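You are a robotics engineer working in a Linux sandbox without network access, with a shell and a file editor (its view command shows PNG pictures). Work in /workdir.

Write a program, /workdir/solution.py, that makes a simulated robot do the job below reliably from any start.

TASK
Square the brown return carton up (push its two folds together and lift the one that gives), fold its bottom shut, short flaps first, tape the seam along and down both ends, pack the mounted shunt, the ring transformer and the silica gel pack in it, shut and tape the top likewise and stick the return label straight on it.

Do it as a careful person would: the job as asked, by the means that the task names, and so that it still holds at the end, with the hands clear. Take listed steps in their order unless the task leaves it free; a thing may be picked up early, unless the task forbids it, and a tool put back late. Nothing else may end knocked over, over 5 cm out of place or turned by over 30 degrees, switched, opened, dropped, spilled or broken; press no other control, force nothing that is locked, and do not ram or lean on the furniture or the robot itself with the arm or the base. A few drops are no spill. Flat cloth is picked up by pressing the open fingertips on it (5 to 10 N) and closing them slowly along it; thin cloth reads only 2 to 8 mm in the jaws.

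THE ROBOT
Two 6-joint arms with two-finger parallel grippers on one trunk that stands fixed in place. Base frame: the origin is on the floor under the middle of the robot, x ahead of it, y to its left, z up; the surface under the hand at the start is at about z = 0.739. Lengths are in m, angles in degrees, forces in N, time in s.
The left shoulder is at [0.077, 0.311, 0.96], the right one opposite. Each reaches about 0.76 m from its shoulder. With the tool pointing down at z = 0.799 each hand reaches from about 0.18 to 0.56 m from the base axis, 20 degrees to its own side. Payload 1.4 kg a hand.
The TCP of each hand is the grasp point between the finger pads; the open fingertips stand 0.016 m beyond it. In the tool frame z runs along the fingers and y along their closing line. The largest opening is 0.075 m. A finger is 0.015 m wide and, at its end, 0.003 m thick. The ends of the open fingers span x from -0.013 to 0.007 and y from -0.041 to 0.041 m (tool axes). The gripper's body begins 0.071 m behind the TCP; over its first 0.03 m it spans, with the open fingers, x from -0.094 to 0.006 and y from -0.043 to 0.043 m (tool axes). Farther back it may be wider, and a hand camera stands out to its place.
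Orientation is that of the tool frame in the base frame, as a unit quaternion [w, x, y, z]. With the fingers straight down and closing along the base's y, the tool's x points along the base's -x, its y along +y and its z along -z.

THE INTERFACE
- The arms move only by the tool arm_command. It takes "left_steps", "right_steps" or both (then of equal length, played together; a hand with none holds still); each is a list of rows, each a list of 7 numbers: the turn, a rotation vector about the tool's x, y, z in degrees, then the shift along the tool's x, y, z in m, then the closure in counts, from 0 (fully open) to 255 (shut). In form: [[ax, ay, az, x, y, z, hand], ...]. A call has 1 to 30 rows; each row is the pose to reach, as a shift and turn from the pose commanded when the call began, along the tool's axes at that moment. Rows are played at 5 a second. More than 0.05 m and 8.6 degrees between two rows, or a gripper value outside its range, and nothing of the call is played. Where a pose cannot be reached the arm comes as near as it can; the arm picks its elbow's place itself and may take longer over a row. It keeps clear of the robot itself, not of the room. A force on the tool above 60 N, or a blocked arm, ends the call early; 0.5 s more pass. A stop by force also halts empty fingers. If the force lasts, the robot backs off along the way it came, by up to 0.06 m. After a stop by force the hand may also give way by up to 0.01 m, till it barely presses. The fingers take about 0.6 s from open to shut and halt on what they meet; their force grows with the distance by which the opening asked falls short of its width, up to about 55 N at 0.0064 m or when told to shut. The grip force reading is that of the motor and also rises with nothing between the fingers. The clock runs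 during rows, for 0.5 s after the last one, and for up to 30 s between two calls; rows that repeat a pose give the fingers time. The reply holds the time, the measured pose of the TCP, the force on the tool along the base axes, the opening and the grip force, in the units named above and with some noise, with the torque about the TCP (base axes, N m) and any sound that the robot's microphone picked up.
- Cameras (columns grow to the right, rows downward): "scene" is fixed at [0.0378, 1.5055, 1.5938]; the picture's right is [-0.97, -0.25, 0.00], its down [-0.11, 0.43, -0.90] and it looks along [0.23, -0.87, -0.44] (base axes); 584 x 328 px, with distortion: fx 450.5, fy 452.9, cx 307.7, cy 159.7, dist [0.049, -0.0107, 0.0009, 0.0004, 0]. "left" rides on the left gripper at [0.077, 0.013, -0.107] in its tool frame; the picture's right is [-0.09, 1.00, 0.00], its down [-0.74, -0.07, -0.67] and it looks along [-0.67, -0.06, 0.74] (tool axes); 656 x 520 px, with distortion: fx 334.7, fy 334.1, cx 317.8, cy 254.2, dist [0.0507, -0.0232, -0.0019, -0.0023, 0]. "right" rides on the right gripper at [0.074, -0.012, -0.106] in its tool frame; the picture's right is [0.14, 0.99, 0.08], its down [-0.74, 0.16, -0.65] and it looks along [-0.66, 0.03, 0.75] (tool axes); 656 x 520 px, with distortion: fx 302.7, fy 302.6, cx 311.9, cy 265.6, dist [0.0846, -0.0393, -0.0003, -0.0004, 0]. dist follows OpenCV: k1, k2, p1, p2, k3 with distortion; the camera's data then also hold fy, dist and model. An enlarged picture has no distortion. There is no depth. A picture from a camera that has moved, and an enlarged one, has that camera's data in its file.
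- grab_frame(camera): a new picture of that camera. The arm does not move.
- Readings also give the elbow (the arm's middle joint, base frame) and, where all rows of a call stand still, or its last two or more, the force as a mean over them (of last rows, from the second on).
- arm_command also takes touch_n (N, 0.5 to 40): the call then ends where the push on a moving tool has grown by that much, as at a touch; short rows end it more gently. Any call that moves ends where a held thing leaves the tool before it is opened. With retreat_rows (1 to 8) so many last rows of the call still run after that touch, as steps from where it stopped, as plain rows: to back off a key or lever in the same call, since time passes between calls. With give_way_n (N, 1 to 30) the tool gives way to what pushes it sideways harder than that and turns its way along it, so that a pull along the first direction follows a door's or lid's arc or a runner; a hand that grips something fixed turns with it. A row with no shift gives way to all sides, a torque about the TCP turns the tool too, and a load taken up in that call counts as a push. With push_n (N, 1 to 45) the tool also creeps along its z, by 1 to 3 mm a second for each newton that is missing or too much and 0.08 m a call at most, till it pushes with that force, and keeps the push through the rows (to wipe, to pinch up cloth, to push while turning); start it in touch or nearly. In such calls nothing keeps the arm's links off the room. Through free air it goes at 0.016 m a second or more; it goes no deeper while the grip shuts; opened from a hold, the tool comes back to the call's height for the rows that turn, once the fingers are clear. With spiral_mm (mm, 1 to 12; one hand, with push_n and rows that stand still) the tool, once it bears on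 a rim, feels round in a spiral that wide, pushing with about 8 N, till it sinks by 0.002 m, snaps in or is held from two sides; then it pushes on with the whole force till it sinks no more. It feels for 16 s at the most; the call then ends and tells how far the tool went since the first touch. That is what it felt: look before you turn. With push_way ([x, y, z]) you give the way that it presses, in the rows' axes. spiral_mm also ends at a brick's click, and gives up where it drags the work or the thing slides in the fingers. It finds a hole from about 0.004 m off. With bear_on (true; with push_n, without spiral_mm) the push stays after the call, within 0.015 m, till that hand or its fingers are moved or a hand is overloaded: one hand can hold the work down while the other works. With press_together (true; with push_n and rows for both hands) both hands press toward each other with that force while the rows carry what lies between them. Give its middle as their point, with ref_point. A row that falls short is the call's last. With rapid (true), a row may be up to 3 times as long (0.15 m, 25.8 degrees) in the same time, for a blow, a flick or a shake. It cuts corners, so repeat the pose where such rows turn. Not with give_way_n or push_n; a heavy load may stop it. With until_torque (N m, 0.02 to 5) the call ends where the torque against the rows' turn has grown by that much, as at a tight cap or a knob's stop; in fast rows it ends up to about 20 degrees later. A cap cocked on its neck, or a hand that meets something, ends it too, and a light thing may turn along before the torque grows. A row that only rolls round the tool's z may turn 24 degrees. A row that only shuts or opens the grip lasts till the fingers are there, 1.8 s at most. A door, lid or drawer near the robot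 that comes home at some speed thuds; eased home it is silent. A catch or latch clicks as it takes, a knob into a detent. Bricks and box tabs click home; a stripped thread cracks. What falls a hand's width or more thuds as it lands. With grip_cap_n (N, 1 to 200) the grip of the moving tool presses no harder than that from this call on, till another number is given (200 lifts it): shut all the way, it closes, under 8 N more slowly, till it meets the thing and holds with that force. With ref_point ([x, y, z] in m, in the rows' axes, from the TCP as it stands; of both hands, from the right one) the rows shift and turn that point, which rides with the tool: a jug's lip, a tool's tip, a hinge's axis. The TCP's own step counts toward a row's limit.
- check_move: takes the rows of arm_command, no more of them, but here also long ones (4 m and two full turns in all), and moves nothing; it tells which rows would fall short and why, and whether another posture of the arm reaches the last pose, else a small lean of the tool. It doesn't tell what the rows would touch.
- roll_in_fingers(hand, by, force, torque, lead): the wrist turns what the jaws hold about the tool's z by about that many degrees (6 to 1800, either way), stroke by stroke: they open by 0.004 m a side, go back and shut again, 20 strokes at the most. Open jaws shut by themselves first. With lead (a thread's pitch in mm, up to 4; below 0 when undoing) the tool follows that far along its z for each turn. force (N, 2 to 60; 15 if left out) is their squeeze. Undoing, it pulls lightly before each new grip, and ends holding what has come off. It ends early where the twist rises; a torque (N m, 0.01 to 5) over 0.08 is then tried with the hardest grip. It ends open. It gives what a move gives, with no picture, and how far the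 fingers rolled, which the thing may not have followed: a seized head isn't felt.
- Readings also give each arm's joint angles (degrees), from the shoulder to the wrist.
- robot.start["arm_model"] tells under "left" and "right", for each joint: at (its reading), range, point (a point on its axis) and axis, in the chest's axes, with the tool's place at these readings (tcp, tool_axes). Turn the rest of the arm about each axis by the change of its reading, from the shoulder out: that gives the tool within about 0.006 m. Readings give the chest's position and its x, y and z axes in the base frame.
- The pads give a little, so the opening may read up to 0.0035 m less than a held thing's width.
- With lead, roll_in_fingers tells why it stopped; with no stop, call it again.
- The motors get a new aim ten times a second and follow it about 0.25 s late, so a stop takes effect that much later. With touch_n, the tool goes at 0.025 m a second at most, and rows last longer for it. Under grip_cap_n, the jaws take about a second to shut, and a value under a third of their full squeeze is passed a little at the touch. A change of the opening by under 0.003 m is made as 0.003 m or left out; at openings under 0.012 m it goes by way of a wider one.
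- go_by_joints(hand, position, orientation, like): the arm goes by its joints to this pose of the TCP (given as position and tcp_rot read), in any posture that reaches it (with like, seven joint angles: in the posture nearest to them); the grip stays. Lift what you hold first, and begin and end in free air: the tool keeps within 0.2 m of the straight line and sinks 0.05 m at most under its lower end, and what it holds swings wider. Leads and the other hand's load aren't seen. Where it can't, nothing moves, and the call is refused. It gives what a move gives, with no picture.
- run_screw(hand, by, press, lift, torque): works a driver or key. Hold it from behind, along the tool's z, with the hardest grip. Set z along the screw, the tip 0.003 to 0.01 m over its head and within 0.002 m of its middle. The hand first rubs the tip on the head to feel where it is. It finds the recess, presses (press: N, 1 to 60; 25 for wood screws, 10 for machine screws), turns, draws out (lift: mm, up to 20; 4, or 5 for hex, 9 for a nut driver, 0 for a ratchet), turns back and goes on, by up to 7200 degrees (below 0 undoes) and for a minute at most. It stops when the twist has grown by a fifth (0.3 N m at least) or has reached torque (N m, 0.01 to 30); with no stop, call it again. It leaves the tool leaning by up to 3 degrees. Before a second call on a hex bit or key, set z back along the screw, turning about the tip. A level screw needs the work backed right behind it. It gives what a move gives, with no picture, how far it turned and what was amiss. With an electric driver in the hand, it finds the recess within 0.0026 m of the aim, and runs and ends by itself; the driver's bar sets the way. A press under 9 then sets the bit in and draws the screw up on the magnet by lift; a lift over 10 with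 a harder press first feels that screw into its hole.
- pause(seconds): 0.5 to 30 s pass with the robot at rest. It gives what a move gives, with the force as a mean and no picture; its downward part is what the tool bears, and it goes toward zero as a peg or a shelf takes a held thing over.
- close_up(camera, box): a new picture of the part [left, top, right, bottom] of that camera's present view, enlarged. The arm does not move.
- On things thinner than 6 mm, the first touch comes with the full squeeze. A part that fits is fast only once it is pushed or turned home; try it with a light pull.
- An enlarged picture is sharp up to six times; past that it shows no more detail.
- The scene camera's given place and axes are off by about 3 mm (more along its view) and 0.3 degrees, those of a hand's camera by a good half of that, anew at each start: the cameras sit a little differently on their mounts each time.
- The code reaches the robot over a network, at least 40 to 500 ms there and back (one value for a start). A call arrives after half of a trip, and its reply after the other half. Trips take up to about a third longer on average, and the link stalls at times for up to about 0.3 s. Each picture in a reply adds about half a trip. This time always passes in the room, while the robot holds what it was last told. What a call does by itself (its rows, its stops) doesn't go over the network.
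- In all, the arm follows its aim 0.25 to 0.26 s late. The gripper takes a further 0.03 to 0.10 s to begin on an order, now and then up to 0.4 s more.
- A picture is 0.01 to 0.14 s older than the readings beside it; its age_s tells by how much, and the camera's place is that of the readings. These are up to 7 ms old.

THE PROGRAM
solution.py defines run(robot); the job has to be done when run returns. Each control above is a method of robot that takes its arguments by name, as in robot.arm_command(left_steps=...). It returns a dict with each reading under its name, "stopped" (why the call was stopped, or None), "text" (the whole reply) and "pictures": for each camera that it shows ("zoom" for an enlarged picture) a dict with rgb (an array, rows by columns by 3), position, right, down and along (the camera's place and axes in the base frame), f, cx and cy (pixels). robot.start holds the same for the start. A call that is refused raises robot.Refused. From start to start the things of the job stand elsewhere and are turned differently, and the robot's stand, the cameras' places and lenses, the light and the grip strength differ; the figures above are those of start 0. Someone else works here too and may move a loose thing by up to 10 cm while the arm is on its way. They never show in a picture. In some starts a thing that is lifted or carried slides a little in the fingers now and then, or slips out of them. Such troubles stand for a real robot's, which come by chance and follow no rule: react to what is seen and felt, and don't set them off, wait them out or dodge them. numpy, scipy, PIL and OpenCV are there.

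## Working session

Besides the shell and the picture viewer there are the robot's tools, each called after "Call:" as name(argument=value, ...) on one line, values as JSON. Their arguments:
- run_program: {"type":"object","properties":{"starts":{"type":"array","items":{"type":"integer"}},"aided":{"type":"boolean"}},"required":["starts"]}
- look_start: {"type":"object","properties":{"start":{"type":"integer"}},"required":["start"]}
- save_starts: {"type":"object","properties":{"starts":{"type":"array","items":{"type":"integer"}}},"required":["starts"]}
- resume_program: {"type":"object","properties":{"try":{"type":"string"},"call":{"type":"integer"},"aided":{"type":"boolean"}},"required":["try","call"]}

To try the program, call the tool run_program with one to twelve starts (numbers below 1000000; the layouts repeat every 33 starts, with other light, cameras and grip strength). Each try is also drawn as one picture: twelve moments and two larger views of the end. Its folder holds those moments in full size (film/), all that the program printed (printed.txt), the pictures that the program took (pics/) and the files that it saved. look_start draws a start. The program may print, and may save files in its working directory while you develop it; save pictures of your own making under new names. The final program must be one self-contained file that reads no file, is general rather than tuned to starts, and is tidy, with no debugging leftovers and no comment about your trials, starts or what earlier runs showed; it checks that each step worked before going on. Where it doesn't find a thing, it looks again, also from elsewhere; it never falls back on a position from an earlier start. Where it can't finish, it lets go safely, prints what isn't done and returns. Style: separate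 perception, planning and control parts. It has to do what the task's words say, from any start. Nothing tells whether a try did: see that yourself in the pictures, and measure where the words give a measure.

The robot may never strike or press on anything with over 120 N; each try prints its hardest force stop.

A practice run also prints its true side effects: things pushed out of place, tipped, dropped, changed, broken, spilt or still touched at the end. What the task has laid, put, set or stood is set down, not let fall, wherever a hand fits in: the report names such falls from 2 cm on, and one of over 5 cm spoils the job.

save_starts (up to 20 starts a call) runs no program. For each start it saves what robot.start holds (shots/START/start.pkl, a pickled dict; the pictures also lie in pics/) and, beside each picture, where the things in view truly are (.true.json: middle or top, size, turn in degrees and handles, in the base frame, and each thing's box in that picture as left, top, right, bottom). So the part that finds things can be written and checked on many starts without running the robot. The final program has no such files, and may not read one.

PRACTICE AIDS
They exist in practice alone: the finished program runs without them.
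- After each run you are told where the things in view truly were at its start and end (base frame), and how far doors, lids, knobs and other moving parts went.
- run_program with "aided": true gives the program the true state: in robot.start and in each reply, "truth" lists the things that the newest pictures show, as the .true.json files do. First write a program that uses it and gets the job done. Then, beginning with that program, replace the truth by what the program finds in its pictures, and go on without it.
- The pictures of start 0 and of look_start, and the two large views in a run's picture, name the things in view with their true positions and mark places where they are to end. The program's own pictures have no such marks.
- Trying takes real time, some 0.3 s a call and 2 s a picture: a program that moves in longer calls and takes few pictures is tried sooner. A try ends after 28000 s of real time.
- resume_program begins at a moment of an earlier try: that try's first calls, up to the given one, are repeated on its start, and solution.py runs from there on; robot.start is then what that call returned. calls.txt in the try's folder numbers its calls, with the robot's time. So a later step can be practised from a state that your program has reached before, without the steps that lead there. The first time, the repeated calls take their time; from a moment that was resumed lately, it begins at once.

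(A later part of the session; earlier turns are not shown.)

```bash
cd /workdir && cat src/a_geometry.py src/b_models.py
```

```text
import itertools
import re

import cv2
import numpy as np
from scipy.optimize import least_squares
from scipy.spatial.transform import Rotation

# ======================================================================== geometry

X, Y, Z = np.eye(3)
HANDS = ('left', 'right')
OTHER = {'left': 'right', 'right': 'left'}
SIDE = {'left': 1, 'right': -1}


class Failure(Exception):
    """A step that did not work."""


def norm(v):
    return np.linalg.norm(v, axis=-1)


def unit(v):
    v = np.asarray(v, float)
    return v / (norm(v)[..., None] + 1e-12)


def cosd(a):
    return np.cos(np.radians(a))


def sind(a):
    return np.sin(np.radians(a))


def wrap(a, period=360.0):
    return (a + period / 2) % period - period / 2


def heading(v):
    return np.degrees(np.arctan2(v[1], v[0]))


def rot(axis, degrees):
    """Rotation matrices about one axis, for one angle or an array of them."""
    x, y, z = unit(axis)
    k = np.array([[0, -z, y], [z, 0, -x], [-y, x, 0]])
    a = np.radians(degrees)[..., None, None]
    return np.eye(3) + np.sin(a) * k + (1 - np.cos(a)) * (k @ k)


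def turn_matrix(degrees):
    return Rotation.from_rotvec(np.radians(degrees)).as_matrix()


def turn_vector(R):
    return np.degrees(Rotation.from_matrix(R).as_rotvec())


def frame(z, x=None, y=None):
    """Axes with the given z and with x (or y) as near as possible to the given one."""
    z = unit(z)
    if x is None:
        x = np.cross(y, z)
    x = unit(x - z * (z @ x))
    return np.column_stack([x, np.cross(z, x), z])


def corners(low, high):
    return np.array(list(itertools.product(*zip(low, high))), float)


def grid(*values):
    """Every combination of the given values, as one array for each."""
    return [g.ravel().astype(float) for g in np.meshgrid(*values, indexing='ij')]


def vectors(x, y, z):
    return np.stack(np.broadcast_arrays(x, y, z), -1).astype(float)


def apply(R, v):
    return (R @ np.asarray(v, float)[..., None])[..., 0]


class Pose:
    """A place and three axes, or an array of them."""

    def __init__(self, p=np.zeros(3), R=np.eye(3)):
        shape = np.broadcast_shapes(np.shape(p)[:-1], np.shape(R)[:-2])
        self.p, self.R = np.broadcast_to(p, shape + (3,)).astype(float), np.broadcast_to(R, shape + (3, 3)).astype(float)

    @staticmethod
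    def row(poses):
        """These poses one after another, along a new last index."""
        return Pose(np.stack(np.broadcast_arrays(*[t.p for t in poses]), -2),
                    np.stack(np.broadcast_arrays(*[t.R for t in poses]), -3))

    def __getitem__(self, index):
        return Pose(self.p[index], self.R[index])

    def __len__(self):
        return len(self.p)

    def __call__(self, points):
        return self.p + (np.asarray(points, float) @ self.R.T if self.R.ndim == 2 else apply(self.R, points))

    def __mul__(self, other):
        return Pose(self(other.p), self.R @ other.R)

    def __add__(self, shift):
        return Pose(self.p + shift, self.R)

    def __sub__(self, shift):
        return Pose(self.p - shift, self.R)

    def local(self, points):
        return (np.asarray(points, float) - self.p) @ self.R

    def inverse(self):
        back = np.swapaxes(self.R, -1, -2)
        return Pose(-apply(back, self.p), back)

    def turned(self, R, about):
        return Pose(about + apply(R, self.p - about), R @ self.R)

    def towards(self, other, share):
        return Pose(self.p + np.multiply.outer(share, other.p - self.p),
                    self.R @ turn_matrix(np.multiply.outer(share, turn_vector(self.R.T @ other.R))))

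    def angle_to(self, other):
        return norm(turn_vector(self.R.T @ other.R))


class Boxes:
    """Oriented boxes: centres, axes and half sizes."""

    def __init__(self, centres=(), axes=(), halves=()):
        self.C, self.H = np.reshape(centres, (-1, 3)), np.reshape(halves, (-1, 3))
        self.R = np.reshape(axes, (-1, 3, 3))

    @staticmethod
    def between(low, high):
        return Boxes(np.add(low, high) / 2, np.eye(3), np.subtract(high, low) / 2)

    def __add__(self, other):
        return Boxes(*(np.concatenate(pair) for pair in ((self.C, other.C), (self.R, other.R), (self.H, other.H))))

    def __getitem__(self, index):
        return Boxes(self.C[index], self.R[index], self.H[index])

    def __len__(self):
        return len(self.C)

    def at(self, pose):
        return Boxes(pose(self.C), pose.R @ self.R, self.H)

    def points(self, index, local):
        """Places given by box number and by coordinates from -1 to 1."""
        return self.C[index] + np.einsum('nij,nj->ni', self.R[index], local * self.H[index])

    def corners(self):
        return self.C[:, None] + (corners(-np.ones(3), np.ones(3)) * self.H[:, None]) @ self.R.transpose(0, 2, 1)

    def distance(self, points):
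        """Signed distance of points from the nearest box."""
        best = np.full(points.shape[:-1], np.inf)
        for c, R, h in zip(self.C, self.R, self.H):
            d = np.abs((points - c) @ R) - h
            best = np.minimum(best, norm(np.maximum(d, 0)) + np.minimum(d.max(-1), 0))
        return best

    def cast(self, origin, rays):
        """First hit of each ray: its length, the box, the axis of the face and the face's normal."""
        o = np.einsum('bi,bij->bj', origin - self.C, self.R)
        d = np.einsum('ni,bij->nbj', rays, self.R)
        d = np.where(np.abs(d) < 1e-9, 1e-9, d)
        enter, leave = (-np.sign(d) * self.H - o) / d, (np.sign(d) * self.H - o) / d
        t = enter.max(2)
        t = np.where((t < leave.min(2)) & (t > 0), t, np.inf)
        box, n = t.argmin(1), np.arange(len(rays))
        axis = enter[n, box].argmax(1)
        return t[n, box], box, axis, self.R[box, :, axis] * -np.sign(d[n, box, axis])[:, None]


# ======================================================================== models of the arms and of the carton

JOINT_LOW = np.array([-148, -88, 16, -88, 2, -118.0])
JOINT_HIGH = np.array([173, 118, 175, 88, 178, 118.0])
JOINT_STIFFNESS = np.array([80, 80, 80, 10, 10, 10.0])
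UPPER_ARM, FOREARM, WRIST_LINK = 0.264, np.array([0.245, 0, 0.06]), 0.074
WRIST_TO_TCP = np.array([0.044, 0, 0.1663])
FULL_OPENING = 0.075
TIP = np.array([-0.0015, 0, 0.016])


def arm_base(hand):
    return np.array([0.06, 0.3 * SIDE[hand], 0.96])


def forward(hand, q):
    """TCP, tool axes, and a point and an axis of each joint, for joint angles (..., 6)."""
    s, q = SIDE[hand], np.asarray(q, float)
    R1 = rot(Z, -s * q[..., 0])
    shoulder = arm_base(hand) + 0.02 * R1[..., 0]
    R2 = R1 @ rot(Y, q[..., 1])
    elbow = shoulder + UPPER_ARM * R2[..., 2]
    R3 = R2 @ rot(Y, q[..., 2] - 90)
    wrist = elbow + R3 @ FOREARM
    R4 = R3 @ rot(Y, q[..., 3])
    centre = wrist + WRIST_LINK * R4[..., 0]
    R = R4 @ rot(Z, s * (q[..., 4] - 90)) @ rot(X, -s * q[..., 5]) @ rot(Y, 90.0)
    points = np.stack([shoulder - 0.02 * R1[..., 0], shoulder, elbow, wrist, centre, centre], -2)
    axes = np.stack([-s * R1[..., 2], R1[..., 1], R1[..., 1], R1[..., 1], s * R4[..., 2], -s * R[..., 2]], -2)
    return centre + R @ WRIST_TO_TCP, R, points, axes


def inverse(hand, p, R):
    """Joint angles for tool poses; a pose out of reach gets an elbow angle below its range."""
    s, z = SIDE[hand], R[..., 2]
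    w = p - R @ WRIST_TO_TCP - arm_base(hand)
    a = np.arctan2(w[..., 1], w[..., 0])
    out = np.stack([np.cos(a), np.sin(a), 0 * a], -1)
    across = np.cross(Z, out)
    yaw = np.arcsin(np.clip((z * across).sum(-1), -1, 1))
    pitch = wrap(np.arctan2(-z[..., 2], (z * out).sum(-1)) - 1, 2 * np.pi) + 1
    link = np.cos(pitch)[..., None] * out - np.sin(pitch)[..., None] * Z
    w = w - WRIST_LINK * link
    r, h = (w * out).sum(-1) - 0.02, w[..., 2]
    l1, l2, d = UPPER_ARM, norm(FOREARM), np.hypot(r, h)
    shoulder = np.degrees(np.arctan2(r, h) - np.arccos(np.clip((l1 * l1 + d * d - l2 * l2) / (2 * l1 * d), -1, 1)))
    elbow = 180 - np.degrees(np.arccos(np.clip((l1 * l1 + l2 * l2 - d * d) / (2 * l1 * l2), -1, 1))
                             - np.arctan2(FOREARM[2], FOREARM[0]))
    level = np.cross(across, link)
    roll = np.arctan2((np.cross(level, R[..., 0]) * z).sum(-1), (level * R[..., 0]).sum(-1))
    return np.stack([-s * np.degrees(a), shoulder, elbow - 500 * np.maximum(0, d - l1 - l2),
                     np.degrees(pitch) - shoulder - elbow + 90, 90 + s * np.degrees(yaw), -s * np.degrees(roll)], -1)


def joint_margin(q):
    """Degrees left to the nearest end of a joint's useful range."""
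    return np.minimum(q - JOINT_LOW - [0, 0, 12, 0, 6, 0], JOINT_HIGH - [0, 0, 0, 0, 6, 0] - q).min(-1)


class ArmModel:
    """Where the tool and its camera truly are for given readings.

    The parameters are joint zeros (6), shift (3) and tilt (2) of the arm's base, the wrist's sag (1),
    and shift (3) and turn (3) of the camera on its bracket."""

    SPREAD = np.array([1, 1, 1, 2, 2.5, 3, .007, .005, .005, .25, .25, .35, .002, .002, .003, .2, .2, .2])
    MEAN = 0.4 * np.eye(18)[11]

    def __init__(self, hand, mount):
        self.hand, self.mount, self.x = hand, mount, self.MEAN.copy()

    def _errors(self, q):
        pitch = q[..., 1] + q[..., 2] + q[..., 3] - 90
        return self.x[:6] + (self.x[11] * cosd(pitch) * (0.76 + 0.48 * sind(q[..., 4])))[..., None] * np.eye(6)[3]

    def _base(self):
        base = arm_base(self.hand)
        return Pose().turned(turn_matrix([*self.x[9:11], 0]), base) + self.x[6:9]

    def chain(self, q):
        base = self._base()
        p, R, points, axes = forward(self.hand, q + self._errors(q))
        return base(p), base.R @ R, base(points), axes @ base.R.T

    def tool(self, q):
        return Pose(*self.chain(q)[:2])

    def as_read(self):
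        """The arm as the robot itself takes it to be."""
        model = ArmModel(self.hand, self.mount)
        model.x = 0 * self.x
        return model

    def camera_mount(self):
        return self.mount * Pose(self.x[12:15], turn_matrix(self.x[15:18]))

    def joints(self, poses):
        """Readings at which the tool truly has these poses."""
        read = self._base().inverse() * (poses if isinstance(poses, Pose) else Pose.row(poses))
        q = inverse(self.hand, read.p, read.R)
        return q - self._errors(q)


FINGER_HULL = np.array([[.006, 0, .016], [-.009, 0, .016], [.006, .003, .016], [-.009, .003, .016], [.006, .012, -.02],
                        [-.04, .012, -.02], [-.055, 0, -.035], [.006, .026, -.052], [-.098, .026, -.054],
                        [-.098, 0, -.054], [.006, 0, -.07], [.006, .026, -.07], [-.098, 0, -.07], [-.098, .026, -.07]])
FINGER_BALLS = np.array([[.002, .0015, .013, .003], [-.005, .0015, .013, .003], [.001, .003, .002, .005],
                         [-.015, .003, .002, .005], [-.001, .005, -.014, .007], [-.018, .005, -.014, .007],
                         [-.031, .004, -.016, .006], [-.004, .009, -.035, .011], [-.025, .009, -.035, .011],
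                         [-.046, .007, -.037, .009], [-.007, .013, -.058, .014], [-.033, .013, -.058, .014],
                         [-.058, .013, -.058, .014], [-.084, .011, -.062, .013]])
BODY_BALLS = np.array([[x, y, -.079, .014] for x in (-.007, -.032, -.057, -.082) for y in (-.032, 0, .032)]
                      + [[-.044, 0, -z, .033] for z in (.11, .14, .17)]
                      + [[0, 0, -.135, .011], [.025, 0, -.13, .011], [.05, 0, -.125, .013], [.085, 0, -.12, .026]])


def gripper_hulls(opening):
    """Convex parts of the gripper in the tool frame."""
    fingers = [(FINGER_HULL + Y * opening / 2) * [1, s, 1] for s in (-1, 1)]
    return fingers + [corners([-.098, -.05, -.09], [.008, .05, -.062]), corners([-.08, -.04, -.19], [-.01, .04, -.085])]


def gripper_balls(opening):
    """Balls (x, y, z, radius) that fill the gripper, in the tool frame."""
    fingers = [(FINGER_BALLS + [0, opening / 2, 0, 0]) * [1, s, 1, 1] for s in (-1, 1)]
    return np.vstack(fingers + [BODY_BALLS])


def arm_balls(model, q, tool_balls):
    """Centres and radii of balls that fill the tool and the arm, for joint angles (..., 6)."""
    p, R, points, axes = model.chain(q)
    shoulder, elbow, wrist, centre = (points[..., k, :] for k in (1, 2, 3, 4))
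    up = SIDE[model.hand] * axes[..., 4, :]
    links = [centre + 0.048 * up, centre, wrist, (wrist + centre) / 2 + 0.03 * up, elbow, (shoulder + elbow) / 2]
    links += [elbow + share * (wrist - elbow) for share in (0.25, 0.5, 0.75)]
    radii = [.04, .037, .042, .035, .05, .045, .05, .045, .042]
    centres = np.concatenate([p[..., None, :] + tool_balls[:, :3] @ np.swapaxes(R, -1, -2), np.stack(links, -2)], -2)
    return centres, np.concatenate([tool_balls[:, 3], radii])


LENGTH, WIDTH, FLAP, CARD = 0.22, 0.15, 0.076, 0.004
HALF_HEIGHT = (0.0556, 0.0517)
FLAP_INSET = (0.002, 0.004)


def carton_panels(opening, flaps=np.zeros(8)):
    """The carton's panels about the middle of its front wall, with y toward the top.

    Walls 0-3 (front, right, back, left), their bottom flaps 4-7 and their top flaps 8-11."""
    parts, hinge = [None] * 12, np.array([-LENGTH / 2, 0, CARD / 2])
    for k, (angle, length) in enumerate(((0, LENGTH), (opening, WIDTH), (180, LENGTH), (180 + opening, WIDTH))):
        R, half = rot(Y, -float(angle)), HALF_HEIGHT[k % 2]
        centre = hinge + R @ [length / 2, 0, -CARD / 2]
        hinge = hinge + length * R[:, 0]
        parts[k] = centre, R, [length / 2, half, CARD / 2]
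        for end, s in enumerate((-1, 1)):
            F = R @ rot(X, s * float(flaps[4 * end + k]))
            parts[4 + 4 * end + k] = (centre + s * half * Y + s * FLAP / 2 * F[:, 1], F,
                                      [length / 2 - FLAP_INSET[k % 2], FLAP / 2, CARD / 2])
    return Boxes(*zip(*parts))
```

```bash
cd /workdir && cat src/c_vision.py src/e_planning.py
```

```text
# ======================================================================== perception: pictures and edge fitting


class View:
    """A picture with its camera. `free` marks the pixels that the robot does not hide."""

    def __init__(self, camera, picture, pose, joints=None):
        self.camera, self.rgb, self.pose, self.joints = camera, picture['rgb'], pose, joints
        self.f = np.array([picture['f'], picture.get('fy', picture['f'])])
        self.c = np.array([picture['cx'], picture['cy']])
        self.dist = np.array(picture.get('dist', np.zeros(5)), float)
        self.free = np.ones(self.rgb.shape[:2], np.uint8)
        log = np.log(cv2.GaussianBlur(self.rgb.astype(np.float32), (0, 0), 0.8) + 6)
        self.colour = np.dstack([log[..., :2].mean(2), log[..., 0] - log[..., 1], log[..., 1] - log[..., 2]])
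        self.grey = self.tint = self.card = None

    def _pixels(self, d):
        z = np.maximum(d[..., 2], 1e-3)
        x, y = np.clip(d[..., 0] / z, -3, 3), np.clip(d[..., 1] / z, -3, 3)
        k1, k2, p1, p2, k3 = self.dist
        r2 = np.minimum(x * x + y * y, 2.2)
        k = 1 + r2 * (k1 + r2 * (k2 + r2 * k3))
        return self.c + self.f * np.stack([x * k + 2 * p1 * x * y + p2 * (r2 + 2 * x * x),
                                           y * k + p1 * (r2 + 2 * y * y) + 2 * p2 * x * y], -1)

    def project(self, points):
        return self._pixels(self.pose.local(points))

    def depth(self, points):
        return self.pose.local(points)[..., 2]

    def rays(self, pixels):
        pixels = np.asarray(pixels, float)
        d = np.concatenate([(pixels - self.c) / self.f, np.ones(pixels.shape[:-1] + (1,))], -1)
        for _ in range(4):
            d[..., :2] += (pixels - self._pixels(d)) / self.f
        return d @ self.pose.R.T

    def on_plane(self, pixels, height):
        d = self.rays(pixels)
        return self.pose.p + d * ((height - self.pose.p[2]) / np.minimum(d[..., 2], -1e-3))[..., None]

    def hide(self, points, grow=4):
        """Mark the convex hull of these points as hidden."""
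        points = points[self.depth(points) > 0.01]
        if len(points) > 2:
            hull = cv2.convexHull(self.project(points).astype(np.int32))
            cv2.fillConvexPoly(self.free, hull, 0)
            cv2.polylines(self.free, [hull], True, 0, 2 * grow)

    def hide_balls(self, centres, radii):
        for pixel, depth, radius in zip(self.project(centres), self.depth(centres), radii):
            if depth > radius:
                cv2.circle(self.free, tuple(int(c) for c in pixel), int(self.f[0] * (radius + 0.008) / depth), 0, -1)

    @staticmethod
    def sample(image, pixels):
        shape = pixels.shape[:-1]
        grid = pixels.reshape(-1, shape[-1], 2).astype(np.float32)
        values = cv2.remap(image, grid[..., 0], grid[..., 1], cv2.INTER_LINEAR, borderMode=cv2.BORDER_CONSTANT)
        return values.reshape(shape + image.shape[2:])

    def sees(self, points):
        return (self.depth(points) > 0.03) & (self.sample(self.free, self.project(points)) > 0)

    def balance(self, grey=None, tint=None):
        """Find the hue of the table and of the card, unless they are given, and how like card each pixel is."""
        colours = self.colour[self.free > 0][::7]
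        hues = colours[colours[:, 0] > np.percentile(colours[:, 0], 35), 1:]
        if grey is None:
            counts, a, b = np.histogram2d(*hues.T, bins=40, range=[[-.3, .3]] * 2)
            i, j = np.unravel_index(cv2.GaussianBlur(counts, (0, 0), 1.5).argmax(), counts.shape)
            grey = np.array([a[i], b[j]]) + 0.0075
        if tint is None:
            brown = hues[np.all((hues - grey > [.1, .15]) & (hues - grey < [.3, .45]), 1)] - grey
            tint = np.median(brown, 0) if len(brown) > 100 else np.array([.19, .29])
        self.grey, self.tint = grey, tint
        hue = self.colour[..., 1:] - grey
        along, off = hue @ tint / (tint @ tint), np.abs(hue @ [tint[1], -tint[0]]) / norm(tint)
        self.card = (ramp(along, .4, .7) * ramp(along, 1.9, 1.6) * ramp(off, .16, .1)).astype(np.float32)


def ramp(value, zero, one):
    return np.clip((value - zero) / (one - zero), 0, 1)


AGAINST_ROOM, AGAINST_CUT, AGAINST_CARD = range(3)


def visible_rims(view, panels, spacing=7):
    """Visible points on the rims of the panels' broad faces.

    Gives each point's panel, its place on that, its pixel, the outward normal and what lies beyond it."""
    index, local, along, inward = [], [], [], []
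    for b, (c, R, h) in enumerate(zip(panels.C, panels.R, panels.H)):
        to_camera = view.pose.p - c
        for axis, s in itertools.product((0, 1), (-1, 1)):
            n = int(np.clip(2 * h[axis] * view.f[0] / norm(to_camera) / spacing, 3, 30))
            place = np.zeros((n, 3))
            place[:, axis] = (np.arange(n) + 0.5) / n * 1.9 - 0.95
            place[:, 1 - axis], place[:, 2] = s, np.sign(to_camera @ R[:, 2])
            index += [b] * n
            local.append(place)
            along += [R[:, axis]] * n
            inward += [-s * R[:, 1 - axis]] * n
    index, local = np.array(index), np.vstack(local)
    points = panels.points(index, local)
    pixels = view.project(points)
    normal = unit(view.project(points + 1e-3 * np.array(along)) - pixels) @ [[0, 1], [-1, 0]]
    normal *= -np.sign(((view.project(points + 1e-3 * np.array(inward)) - pixels) * normal).sum(1))[:, None]
    keep = view.sees(points)
    index, local, pixels, normal, points = (a[keep] for a in (index, local, pixels, normal, points))
    if not keep.any():
        return index, local, pixels, normal, index
    t_in, panel, axis_in, face_in = panels.cast(view.pose.p, view.rays(pixels - 2 * normal))
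    t_out, _, axis_out, face_out = panels.cast(view.pose.p, view.rays(pixels + 1.2 * normal))
    flush = (axis_out == 2) & ((face_in * face_out).sum(1) > 0.94) & (np.abs(t_out - view.depth(points)) < 0.008)
    keep = np.isfinite(t_in) & (panel == index) & (axis_in == 2) & ~flush
    beyond = np.where(np.isinf(t_out), AGAINST_ROOM, np.where(axis_out != 2, AGAINST_CUT, AGAINST_CARD))
    return tuple(a[keep] for a in (index, local, pixels, normal, beyond))


def rim_scores(view, pixels, normal, beyond, reach):
    """How much the picture looks like the expected rim, for each point and each offset along its normal."""
    steps = np.arange(-reach - 3, reach + 4.0)
    sideways = np.array([-2, 0, 2.0])[:, None, None] * (normal @ [[0, 1], [-1, 0]])[:, None, None]
    grid = pixels[:, None, None] + steps[:, None] * normal[:, None, None] + sideways
    colour, card = view.sample(view.colour, grid).mean(1), view.sample(view.card, grid).mean(1)
    free = view.sample(view.free, grid).min(1) > 0
    change = colour[:, 4:-2] - colour[:, 2:-4]
    light, hue = change[..., 0], np.maximum(-change[..., 1] - change[..., 2], 0)
    strength = np.choose(beyond[:, None], [np.hypot(1.5 * hue, 0.5 * light) * (1 - 0.8 * card[:, 6:]),
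                                           np.maximum(-light, 0) + 0.7 * hue, 1.5 * np.abs(light)])
    score = np.minimum(card[:, 1:-5], card[:, :-6]) * strength / (strength + 0.12)
    return np.where(free[:, :-6] & free[:, 6:], score, 0.15)


def best_offsets(slopes, scores, start, rng):
    """The step, in spreads, that brings the most points onto their rims: a narrowing random search."""
    size, reach = slopes.shape[1], scores.shape[1] // 2
    steps, rows = np.arange(-reach, reach + 1.0), np.arange(len(slopes))
    cov = np.linalg.inv(np.eye(size) + slopes.T @ slopes / len(slopes) / (0.5 * reach) ** 2)
    best = mean = np.zeros(size)
    for k in range(14):
        blur = np.exp(-0.5 * ((steps[:, None] - steps) / max(0.8, 0.22 * reach * 0.78 ** k)) ** 2)
        smooth = np.pad(scores ** 2 @ (blur / blur.sum(0) ** 0.7), ((0, 0), (1, 1)))
        tries = np.vstack([best, mean, rng.multivariate_normal(mean, cov, 400, method='cholesky')])
        offsets = np.clip(np.rint(tries @ slopes.T + reach + 1), 0, 2 * reach + 2).astype(int)
        top = tries[np.argsort(0.5 * ((tries + start) ** 2).sum(1) - smooth[rows, offsets].sum(1))[:40]]
        best, mean, cov = top[0], top[:20].mean(0), 0.6 * np.cov(top.T).reshape(size, size) + 0.35 * cov
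    return best


class Fit:
    """Parameters that bring a model's rims onto the edges in some pictures.

    model(x) gives the panels for each view. `share` is the part of the `count` rim points that found an edge."""

    def __init__(self, views, model, spread, reaches=(30, 10, 4), seed=0):
        spread, rng = np.asarray(spread, float), np.random.default_rng(seed)
        size = len(spread)
        self.x, self.cov, self.share, self.count = np.zeros(size), np.diag(spread ** 2), 0.0, 0
        for stage, reach in enumerate(reaches + (3,)):
            panels, nudged = model(self.x), [model(self.x + 0.01 * spread * e) for e in np.eye(size)]
            slopes, scores = [], []
            for k, view in enumerate(views):
                index, local, pixels, normal, beyond = visible_rims(view, panels[k])
                if len(index):
                    moved = np.array([view.project(m[k].points(index, local)) for m in nudged])
                    slopes.append(100 * ((moved - pixels) * normal).sum(2).T)
                    scores.append(rim_scores(view, pixels, normal, beyond, reach))
            if not slopes:
                self.share, self.count = 0.0, 0
                return
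            slopes, scores, start = np.vstack(slopes), np.vstack(scores), self.x / spread
            step = best_offsets(slopes, scores, start, rng) if stage < len(reaches) else np.zeros(size)
            steps = np.arange(-reach, reach + 1.0)
            for _ in range(5):
                near = scores ** 3 * np.exp(-0.5 * ((steps - (slopes @ step)[:, None]) / 1.5) ** 2)
                total = near.sum(1)
                target, weight = near @ steps / (total + 1e-9), 0.5 * total / (total + 0.1)
                information = slopes.T @ (slopes * weight[:, None]) + np.eye(size)
                step = np.linalg.solve(information, slopes.T @ (weight * target) - start)
            self.x = self.x + step * spread
            self.cov = np.linalg.inv(information) * np.outer(spread, spread)
            self.share, self.count = float((weight > 0.25).mean()), len(slopes)


def nudge(x, about):
    """The motion by x[:3] with a turn of x[3:6] degrees about a point."""
    return Pose(np.zeros(3)).turned(turn_matrix(x[3:6]), about) + x[:3]


class Calibration:
    """The errors of both arms and of the scene camera, found from pictures of the flat carton."""

    SCENE_SPREAD = np.array([.003, .003, .006, .3, .3, .3])
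    JITTER = np.diag(np.array([.001] * 3 + [.17] * 3) ** 2)

    def __init__(self, start):
        self.arms = {h: ArmModel(h, read_pose(start, h).inverse() * camera_pose(start['pictures'][h])) for h in HANDS}
        self.scene_given, self.scene_error = camera_pose(start['pictures']['scene']), np.zeros(6)
        self.sightings = []

    def camera(self, name, joints=None):
        if name == 'scene':
            return self.scene_given * Pose(self.scene_error[:3], turn_matrix(self.scene_error[3:]))
        return self.arms[name].tool(joints) * self.arms[name].camera_mount()

    def sight(self, view, carton, spread, reaches):
        """Measure where the camera is against the flat carton. Tells whether that worked."""
        flat = carton_panels(2).at(carton)
        fits = [Fit([view], lambda x: [flat.at(nudge(x, view.pose.p))], spread, reaches, seed) for seed in range(2)]
        fit = max(fits, key=lambda f: f.share * f.count)
        if fit.share < 0.7 or fit.count < 40:
            return False
        seen = nudge(fit.x, view.pose.p) * carton
        weight = np.linalg.cholesky(np.linalg.inv(2 * fit.cov + self.JITTER)).T @ np.kron(np.eye(2), seen.R)
        self.sightings.append((view.camera, view.joints, seen.inverse() * view.pose, weight))
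        return True

    def solve(self, carton):
        """Fit all errors and the carton's place. Gives that place and the misfit of each sighting."""
        spread = np.concatenate([ArmModel.SPREAD, ArmModel.SPREAD, self.SCENE_SPREAD, [.1, .1, .02, 20]])
        mean = np.concatenate([ArmModel.MEAN, ArmModel.MEAN, np.zeros(10)])

        def unpack(z):
            x = mean + z * spread
            self.arms['left'].x, self.arms['right'].x, self.scene_error = x[:18], x[18:36], x[36:42]
            return Pose(carton.p + x[42:45], rot(Z, x[45]) @ carton.R)

        def misfits(z):
            to_carton, rows = unpack(z).inverse(), []
            for name, joints, seen, weight in self.sightings:
                expected = to_carton * self.camera(name, joints)
                rows.append(weight @ np.concatenate([expected.p - seen.p, turn_vector(expected.R @ seen.R.T)]))
            return np.array(rows)

        z = least_squares(lambda z: np.concatenate([misfits(z).ravel(), z]), np.zeros(len(spread)), max_nfev=4).x
        misfit = norm(misfits(z))
        return unpack(z), misfit


def read_pose(reply, hand):
    w, x, y, z = reply[hand + '_tcp_rot']
    return Pose(reply[hand + '_position'], Rotation.from_quat([x, y, z, w]).as_matrix())


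def camera_pose(picture):
    axes = np.column_stack([picture['right'], picture['down'], picture['along']])
    return Pose(picture['position'], Rotation.from_matrix(axes).as_matrix())


# ======================================================================== planning: clearance and ways

ROBOT_BODY = Boxes.between([-.1, -.5, .825], [.155, .5, .895]) + Boxes.between([-.2, -.07, 0], [.03, .07, 1.8])


class Space:
    """What one arm, with what it holds, has to keep clear of."""

    def __init__(self, model, tool_balls, obstacles, other_balls):
        self.model, self.tool_balls = model, tool_balls
        self.obstacles, self.other_balls = obstacles + ROBOT_BODY, other_balls

    def clearance(self, q):
        centres, radii = arm_balls(self.model, np.atleast_2d(q), self.tool_balls)
        gap = (self.obstacles.distance(centres) - radii).min(1)
        if self.other_balls is not None:
            others, other_radii = self.other_balls
            square = (centres ** 2).sum(2)[..., None] + (others ** 2).sum(1) - 2 * centres @ others.T
            gap = np.minimum(gap, (np.sqrt(np.maximum(square, 0)) - radii[:, None] - other_radii).min((1, 2)) - 0.01)
        return gap

    def find_way(self, start, goal, margin=0.025):
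        """Joint angles along a free way: straight if that is free, else by two growing trees."""
        ends = np.array([start, goal])
        end_gaps = np.minimum(self.clearance(ends) - 0.003, margin)

        def free(a, b):
            q = np.linspace(a, b, int(np.abs(b - a).max() / 2.5) + 2)
            from_ends = np.abs(q[:, None] - ends).max(2)
            return np.all(self.clearance(q) >= np.minimum((end_gaps + 0.0012 * np.maximum(from_ends - 2, 0)).min(1), margin))

        if free(start, goal):
            return [start, goal]
        rng = np.random.default_rng(0)
        low = np.maximum(ends.min(0) - [30, 50, 50, 50, 40, 40], JOINT_LOW + [3, 3, 15, 3, 12, 3])
        high = np.minimum(ends.max(0) + [30, 20, 30, 50, 40, 40], JOINT_HIGH - [3, 3, 20, 3, 12, 3])
        trees = [[[start]], [[goal]]]
        for k in range(1500):
            grown, other = trees[k % 2], trees[1 - k % 2]
            target = rng.uniform(low, high)
            branch = min(grown, key=lambda b: norm(b[-1] - target))
            node = branch[-1] + (target - branch[-1]) * min(1, rng.uniform(10, 60) / norm(target - branch[-1]))
            if not free(branch[-1], node):
                continue
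            grown.append(branch + [node])
            meeting = min(other, key=lambda b: norm(b[-1] - node))
            if free(node, meeting[-1]):
                way = grown[-1] + meeting[::-1]
                return shorten(way if k % 2 == 0 else way[::-1], free, rng)
        raise Failure('no free way for the %s arm' % self.model.hand)


def shorten(way, free, rng):
    for _ in range(30):
        if len(way) < 3:
            break
        i, j = sorted(rng.choice(len(way) - 1, 2, replace=False))
        a, b = (way[k] + rng.choice([rng.uniform(), end]) * (way[k + 1] - way[k]) for k, end in ((i, 0), (j, 1)))
        if free(a, b):
            way = way[:i + 1] + [a, b] + way[j + 1:]
            way = [q for k, q in enumerate(way) if k == 0 or norm(q - way[k - 1]) > 1e-6]
    return way



def ball_gaps(a, b):
    """Least distance between two sets of balls, for any leading indices."""
    square = (a[0] ** 2).sum(-1)[..., None] + (b[0] ** 2).sum(-1)[..., None, :] - 2 * a[0] @ np.swapaxes(b[0], -1, -2)
    return (np.sqrt(np.maximum(square, 0)) - a[1][:, None] - b[1]).min((-1, -2))


def merit(value, enough):
    """Up to 1 for a margin that is large enough, and far below 0 for one that is used up."""
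    return np.minimum(value / enough, 1) + 3 * np.minimum(value / enough - 0.2, 0)


class Options:
    """The best of many ways (n x m poses) that one hand could take.

    The whole arm keeps clear of `room`. All of it but the last `bare` metres of the fingers keeps clear of `work`,
    which is given once or for each of the m stages. `forces` are those that the tool is to exert at the stages."""

    def __init__(self, arm, ways, room, work=Boxes(), cost=0.0, opening=0.0, forces=np.zeros(3), bare=0.035, keep=50):
        q = arm.model.joints(ways)
        asked = q + arm.twist(q, np.asarray(forces), arm.point) + arm.twist(q, arm.weight * Z, arm.middle)
        jump = np.abs(np.diff(q, axis=1, prepend=q[:, :1])).max(2)
        margin = np.min([joint_margin(q), joint_margin(asked), 75 - jump], (0, 2))
        score = merit(margin, 15) - cost
        best = np.argsort(-score)[:max(1, min(15 * keep, (margin > 0).sum()))]
        tool = np.vstack([gripper_balls(opening), arm.load_balls])
        centres, radii = arm_balls(arm.model, q[best], tool)
        counted = np.ones(len(radii), bool)
        counted[:len(tool)] = tool[:, 2] < TIP[2] - bare
        counted[len(tool) - len(arm.load_balls):len(tool)] = bare == 0
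        stages = [work] * q.shape[1] if isinstance(work, Boxes) else work
        work_gap = np.min([(w.distance(centres[:, k, counted]) - radii[counted]).min(1) for k, w in enumerate(stages)], 0)
        room_gap = ((room + ROBOT_BODY).distance(centres) - radii).min((1, 2))
        score = score[best] + 2 * merit(room_gap, 0.025) + 2 * merit(work_gap, 0.012)
        kept = np.argsort(-score)[:keep]
        self.index, self.score, self.ways = best[kept], score[kept], ways[best[kept]]
        self.margins = np.column_stack([margin[self.index], 1e3 * room_gap[kept], 1e3 * work_gap[kept]])
        self.true = centres[kept], radii
        self.told = arm_balls(arm.model.as_read(), asked[self.index], gripper_balls(opening))

    @classmethod
    def staying(cls, arm, forces=np.zeros((1, 3))):
        return cls(arm, Pose.row([arm.goal] * len(forces))[None], Boxes(), opening=arm.opening, forces=arm.force + forces)

    def beside(self, other):
        """The best pair of ways for both hands: its score and its rank among the options of each hand."""
        gaps = np.array([np.minimum(ball_gaps((self.true[0][k], self.true[1]), other.true),
                                    ball_gaps((self.told[0][k], self.told[1]), other.told) - 0.01).min(1)
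                         for k in range(len(self.index))])
        score = self.score[:, None] + other.score + 2 * merit(gaps, 0.02)
        i, j = np.unravel_index(score.argmax(), score.shape)
        trace('DBG pair', self.margins[i].round(), other.margins[j].round(), round(gaps[i, j], 3))
        return score[i, j], i, j
```

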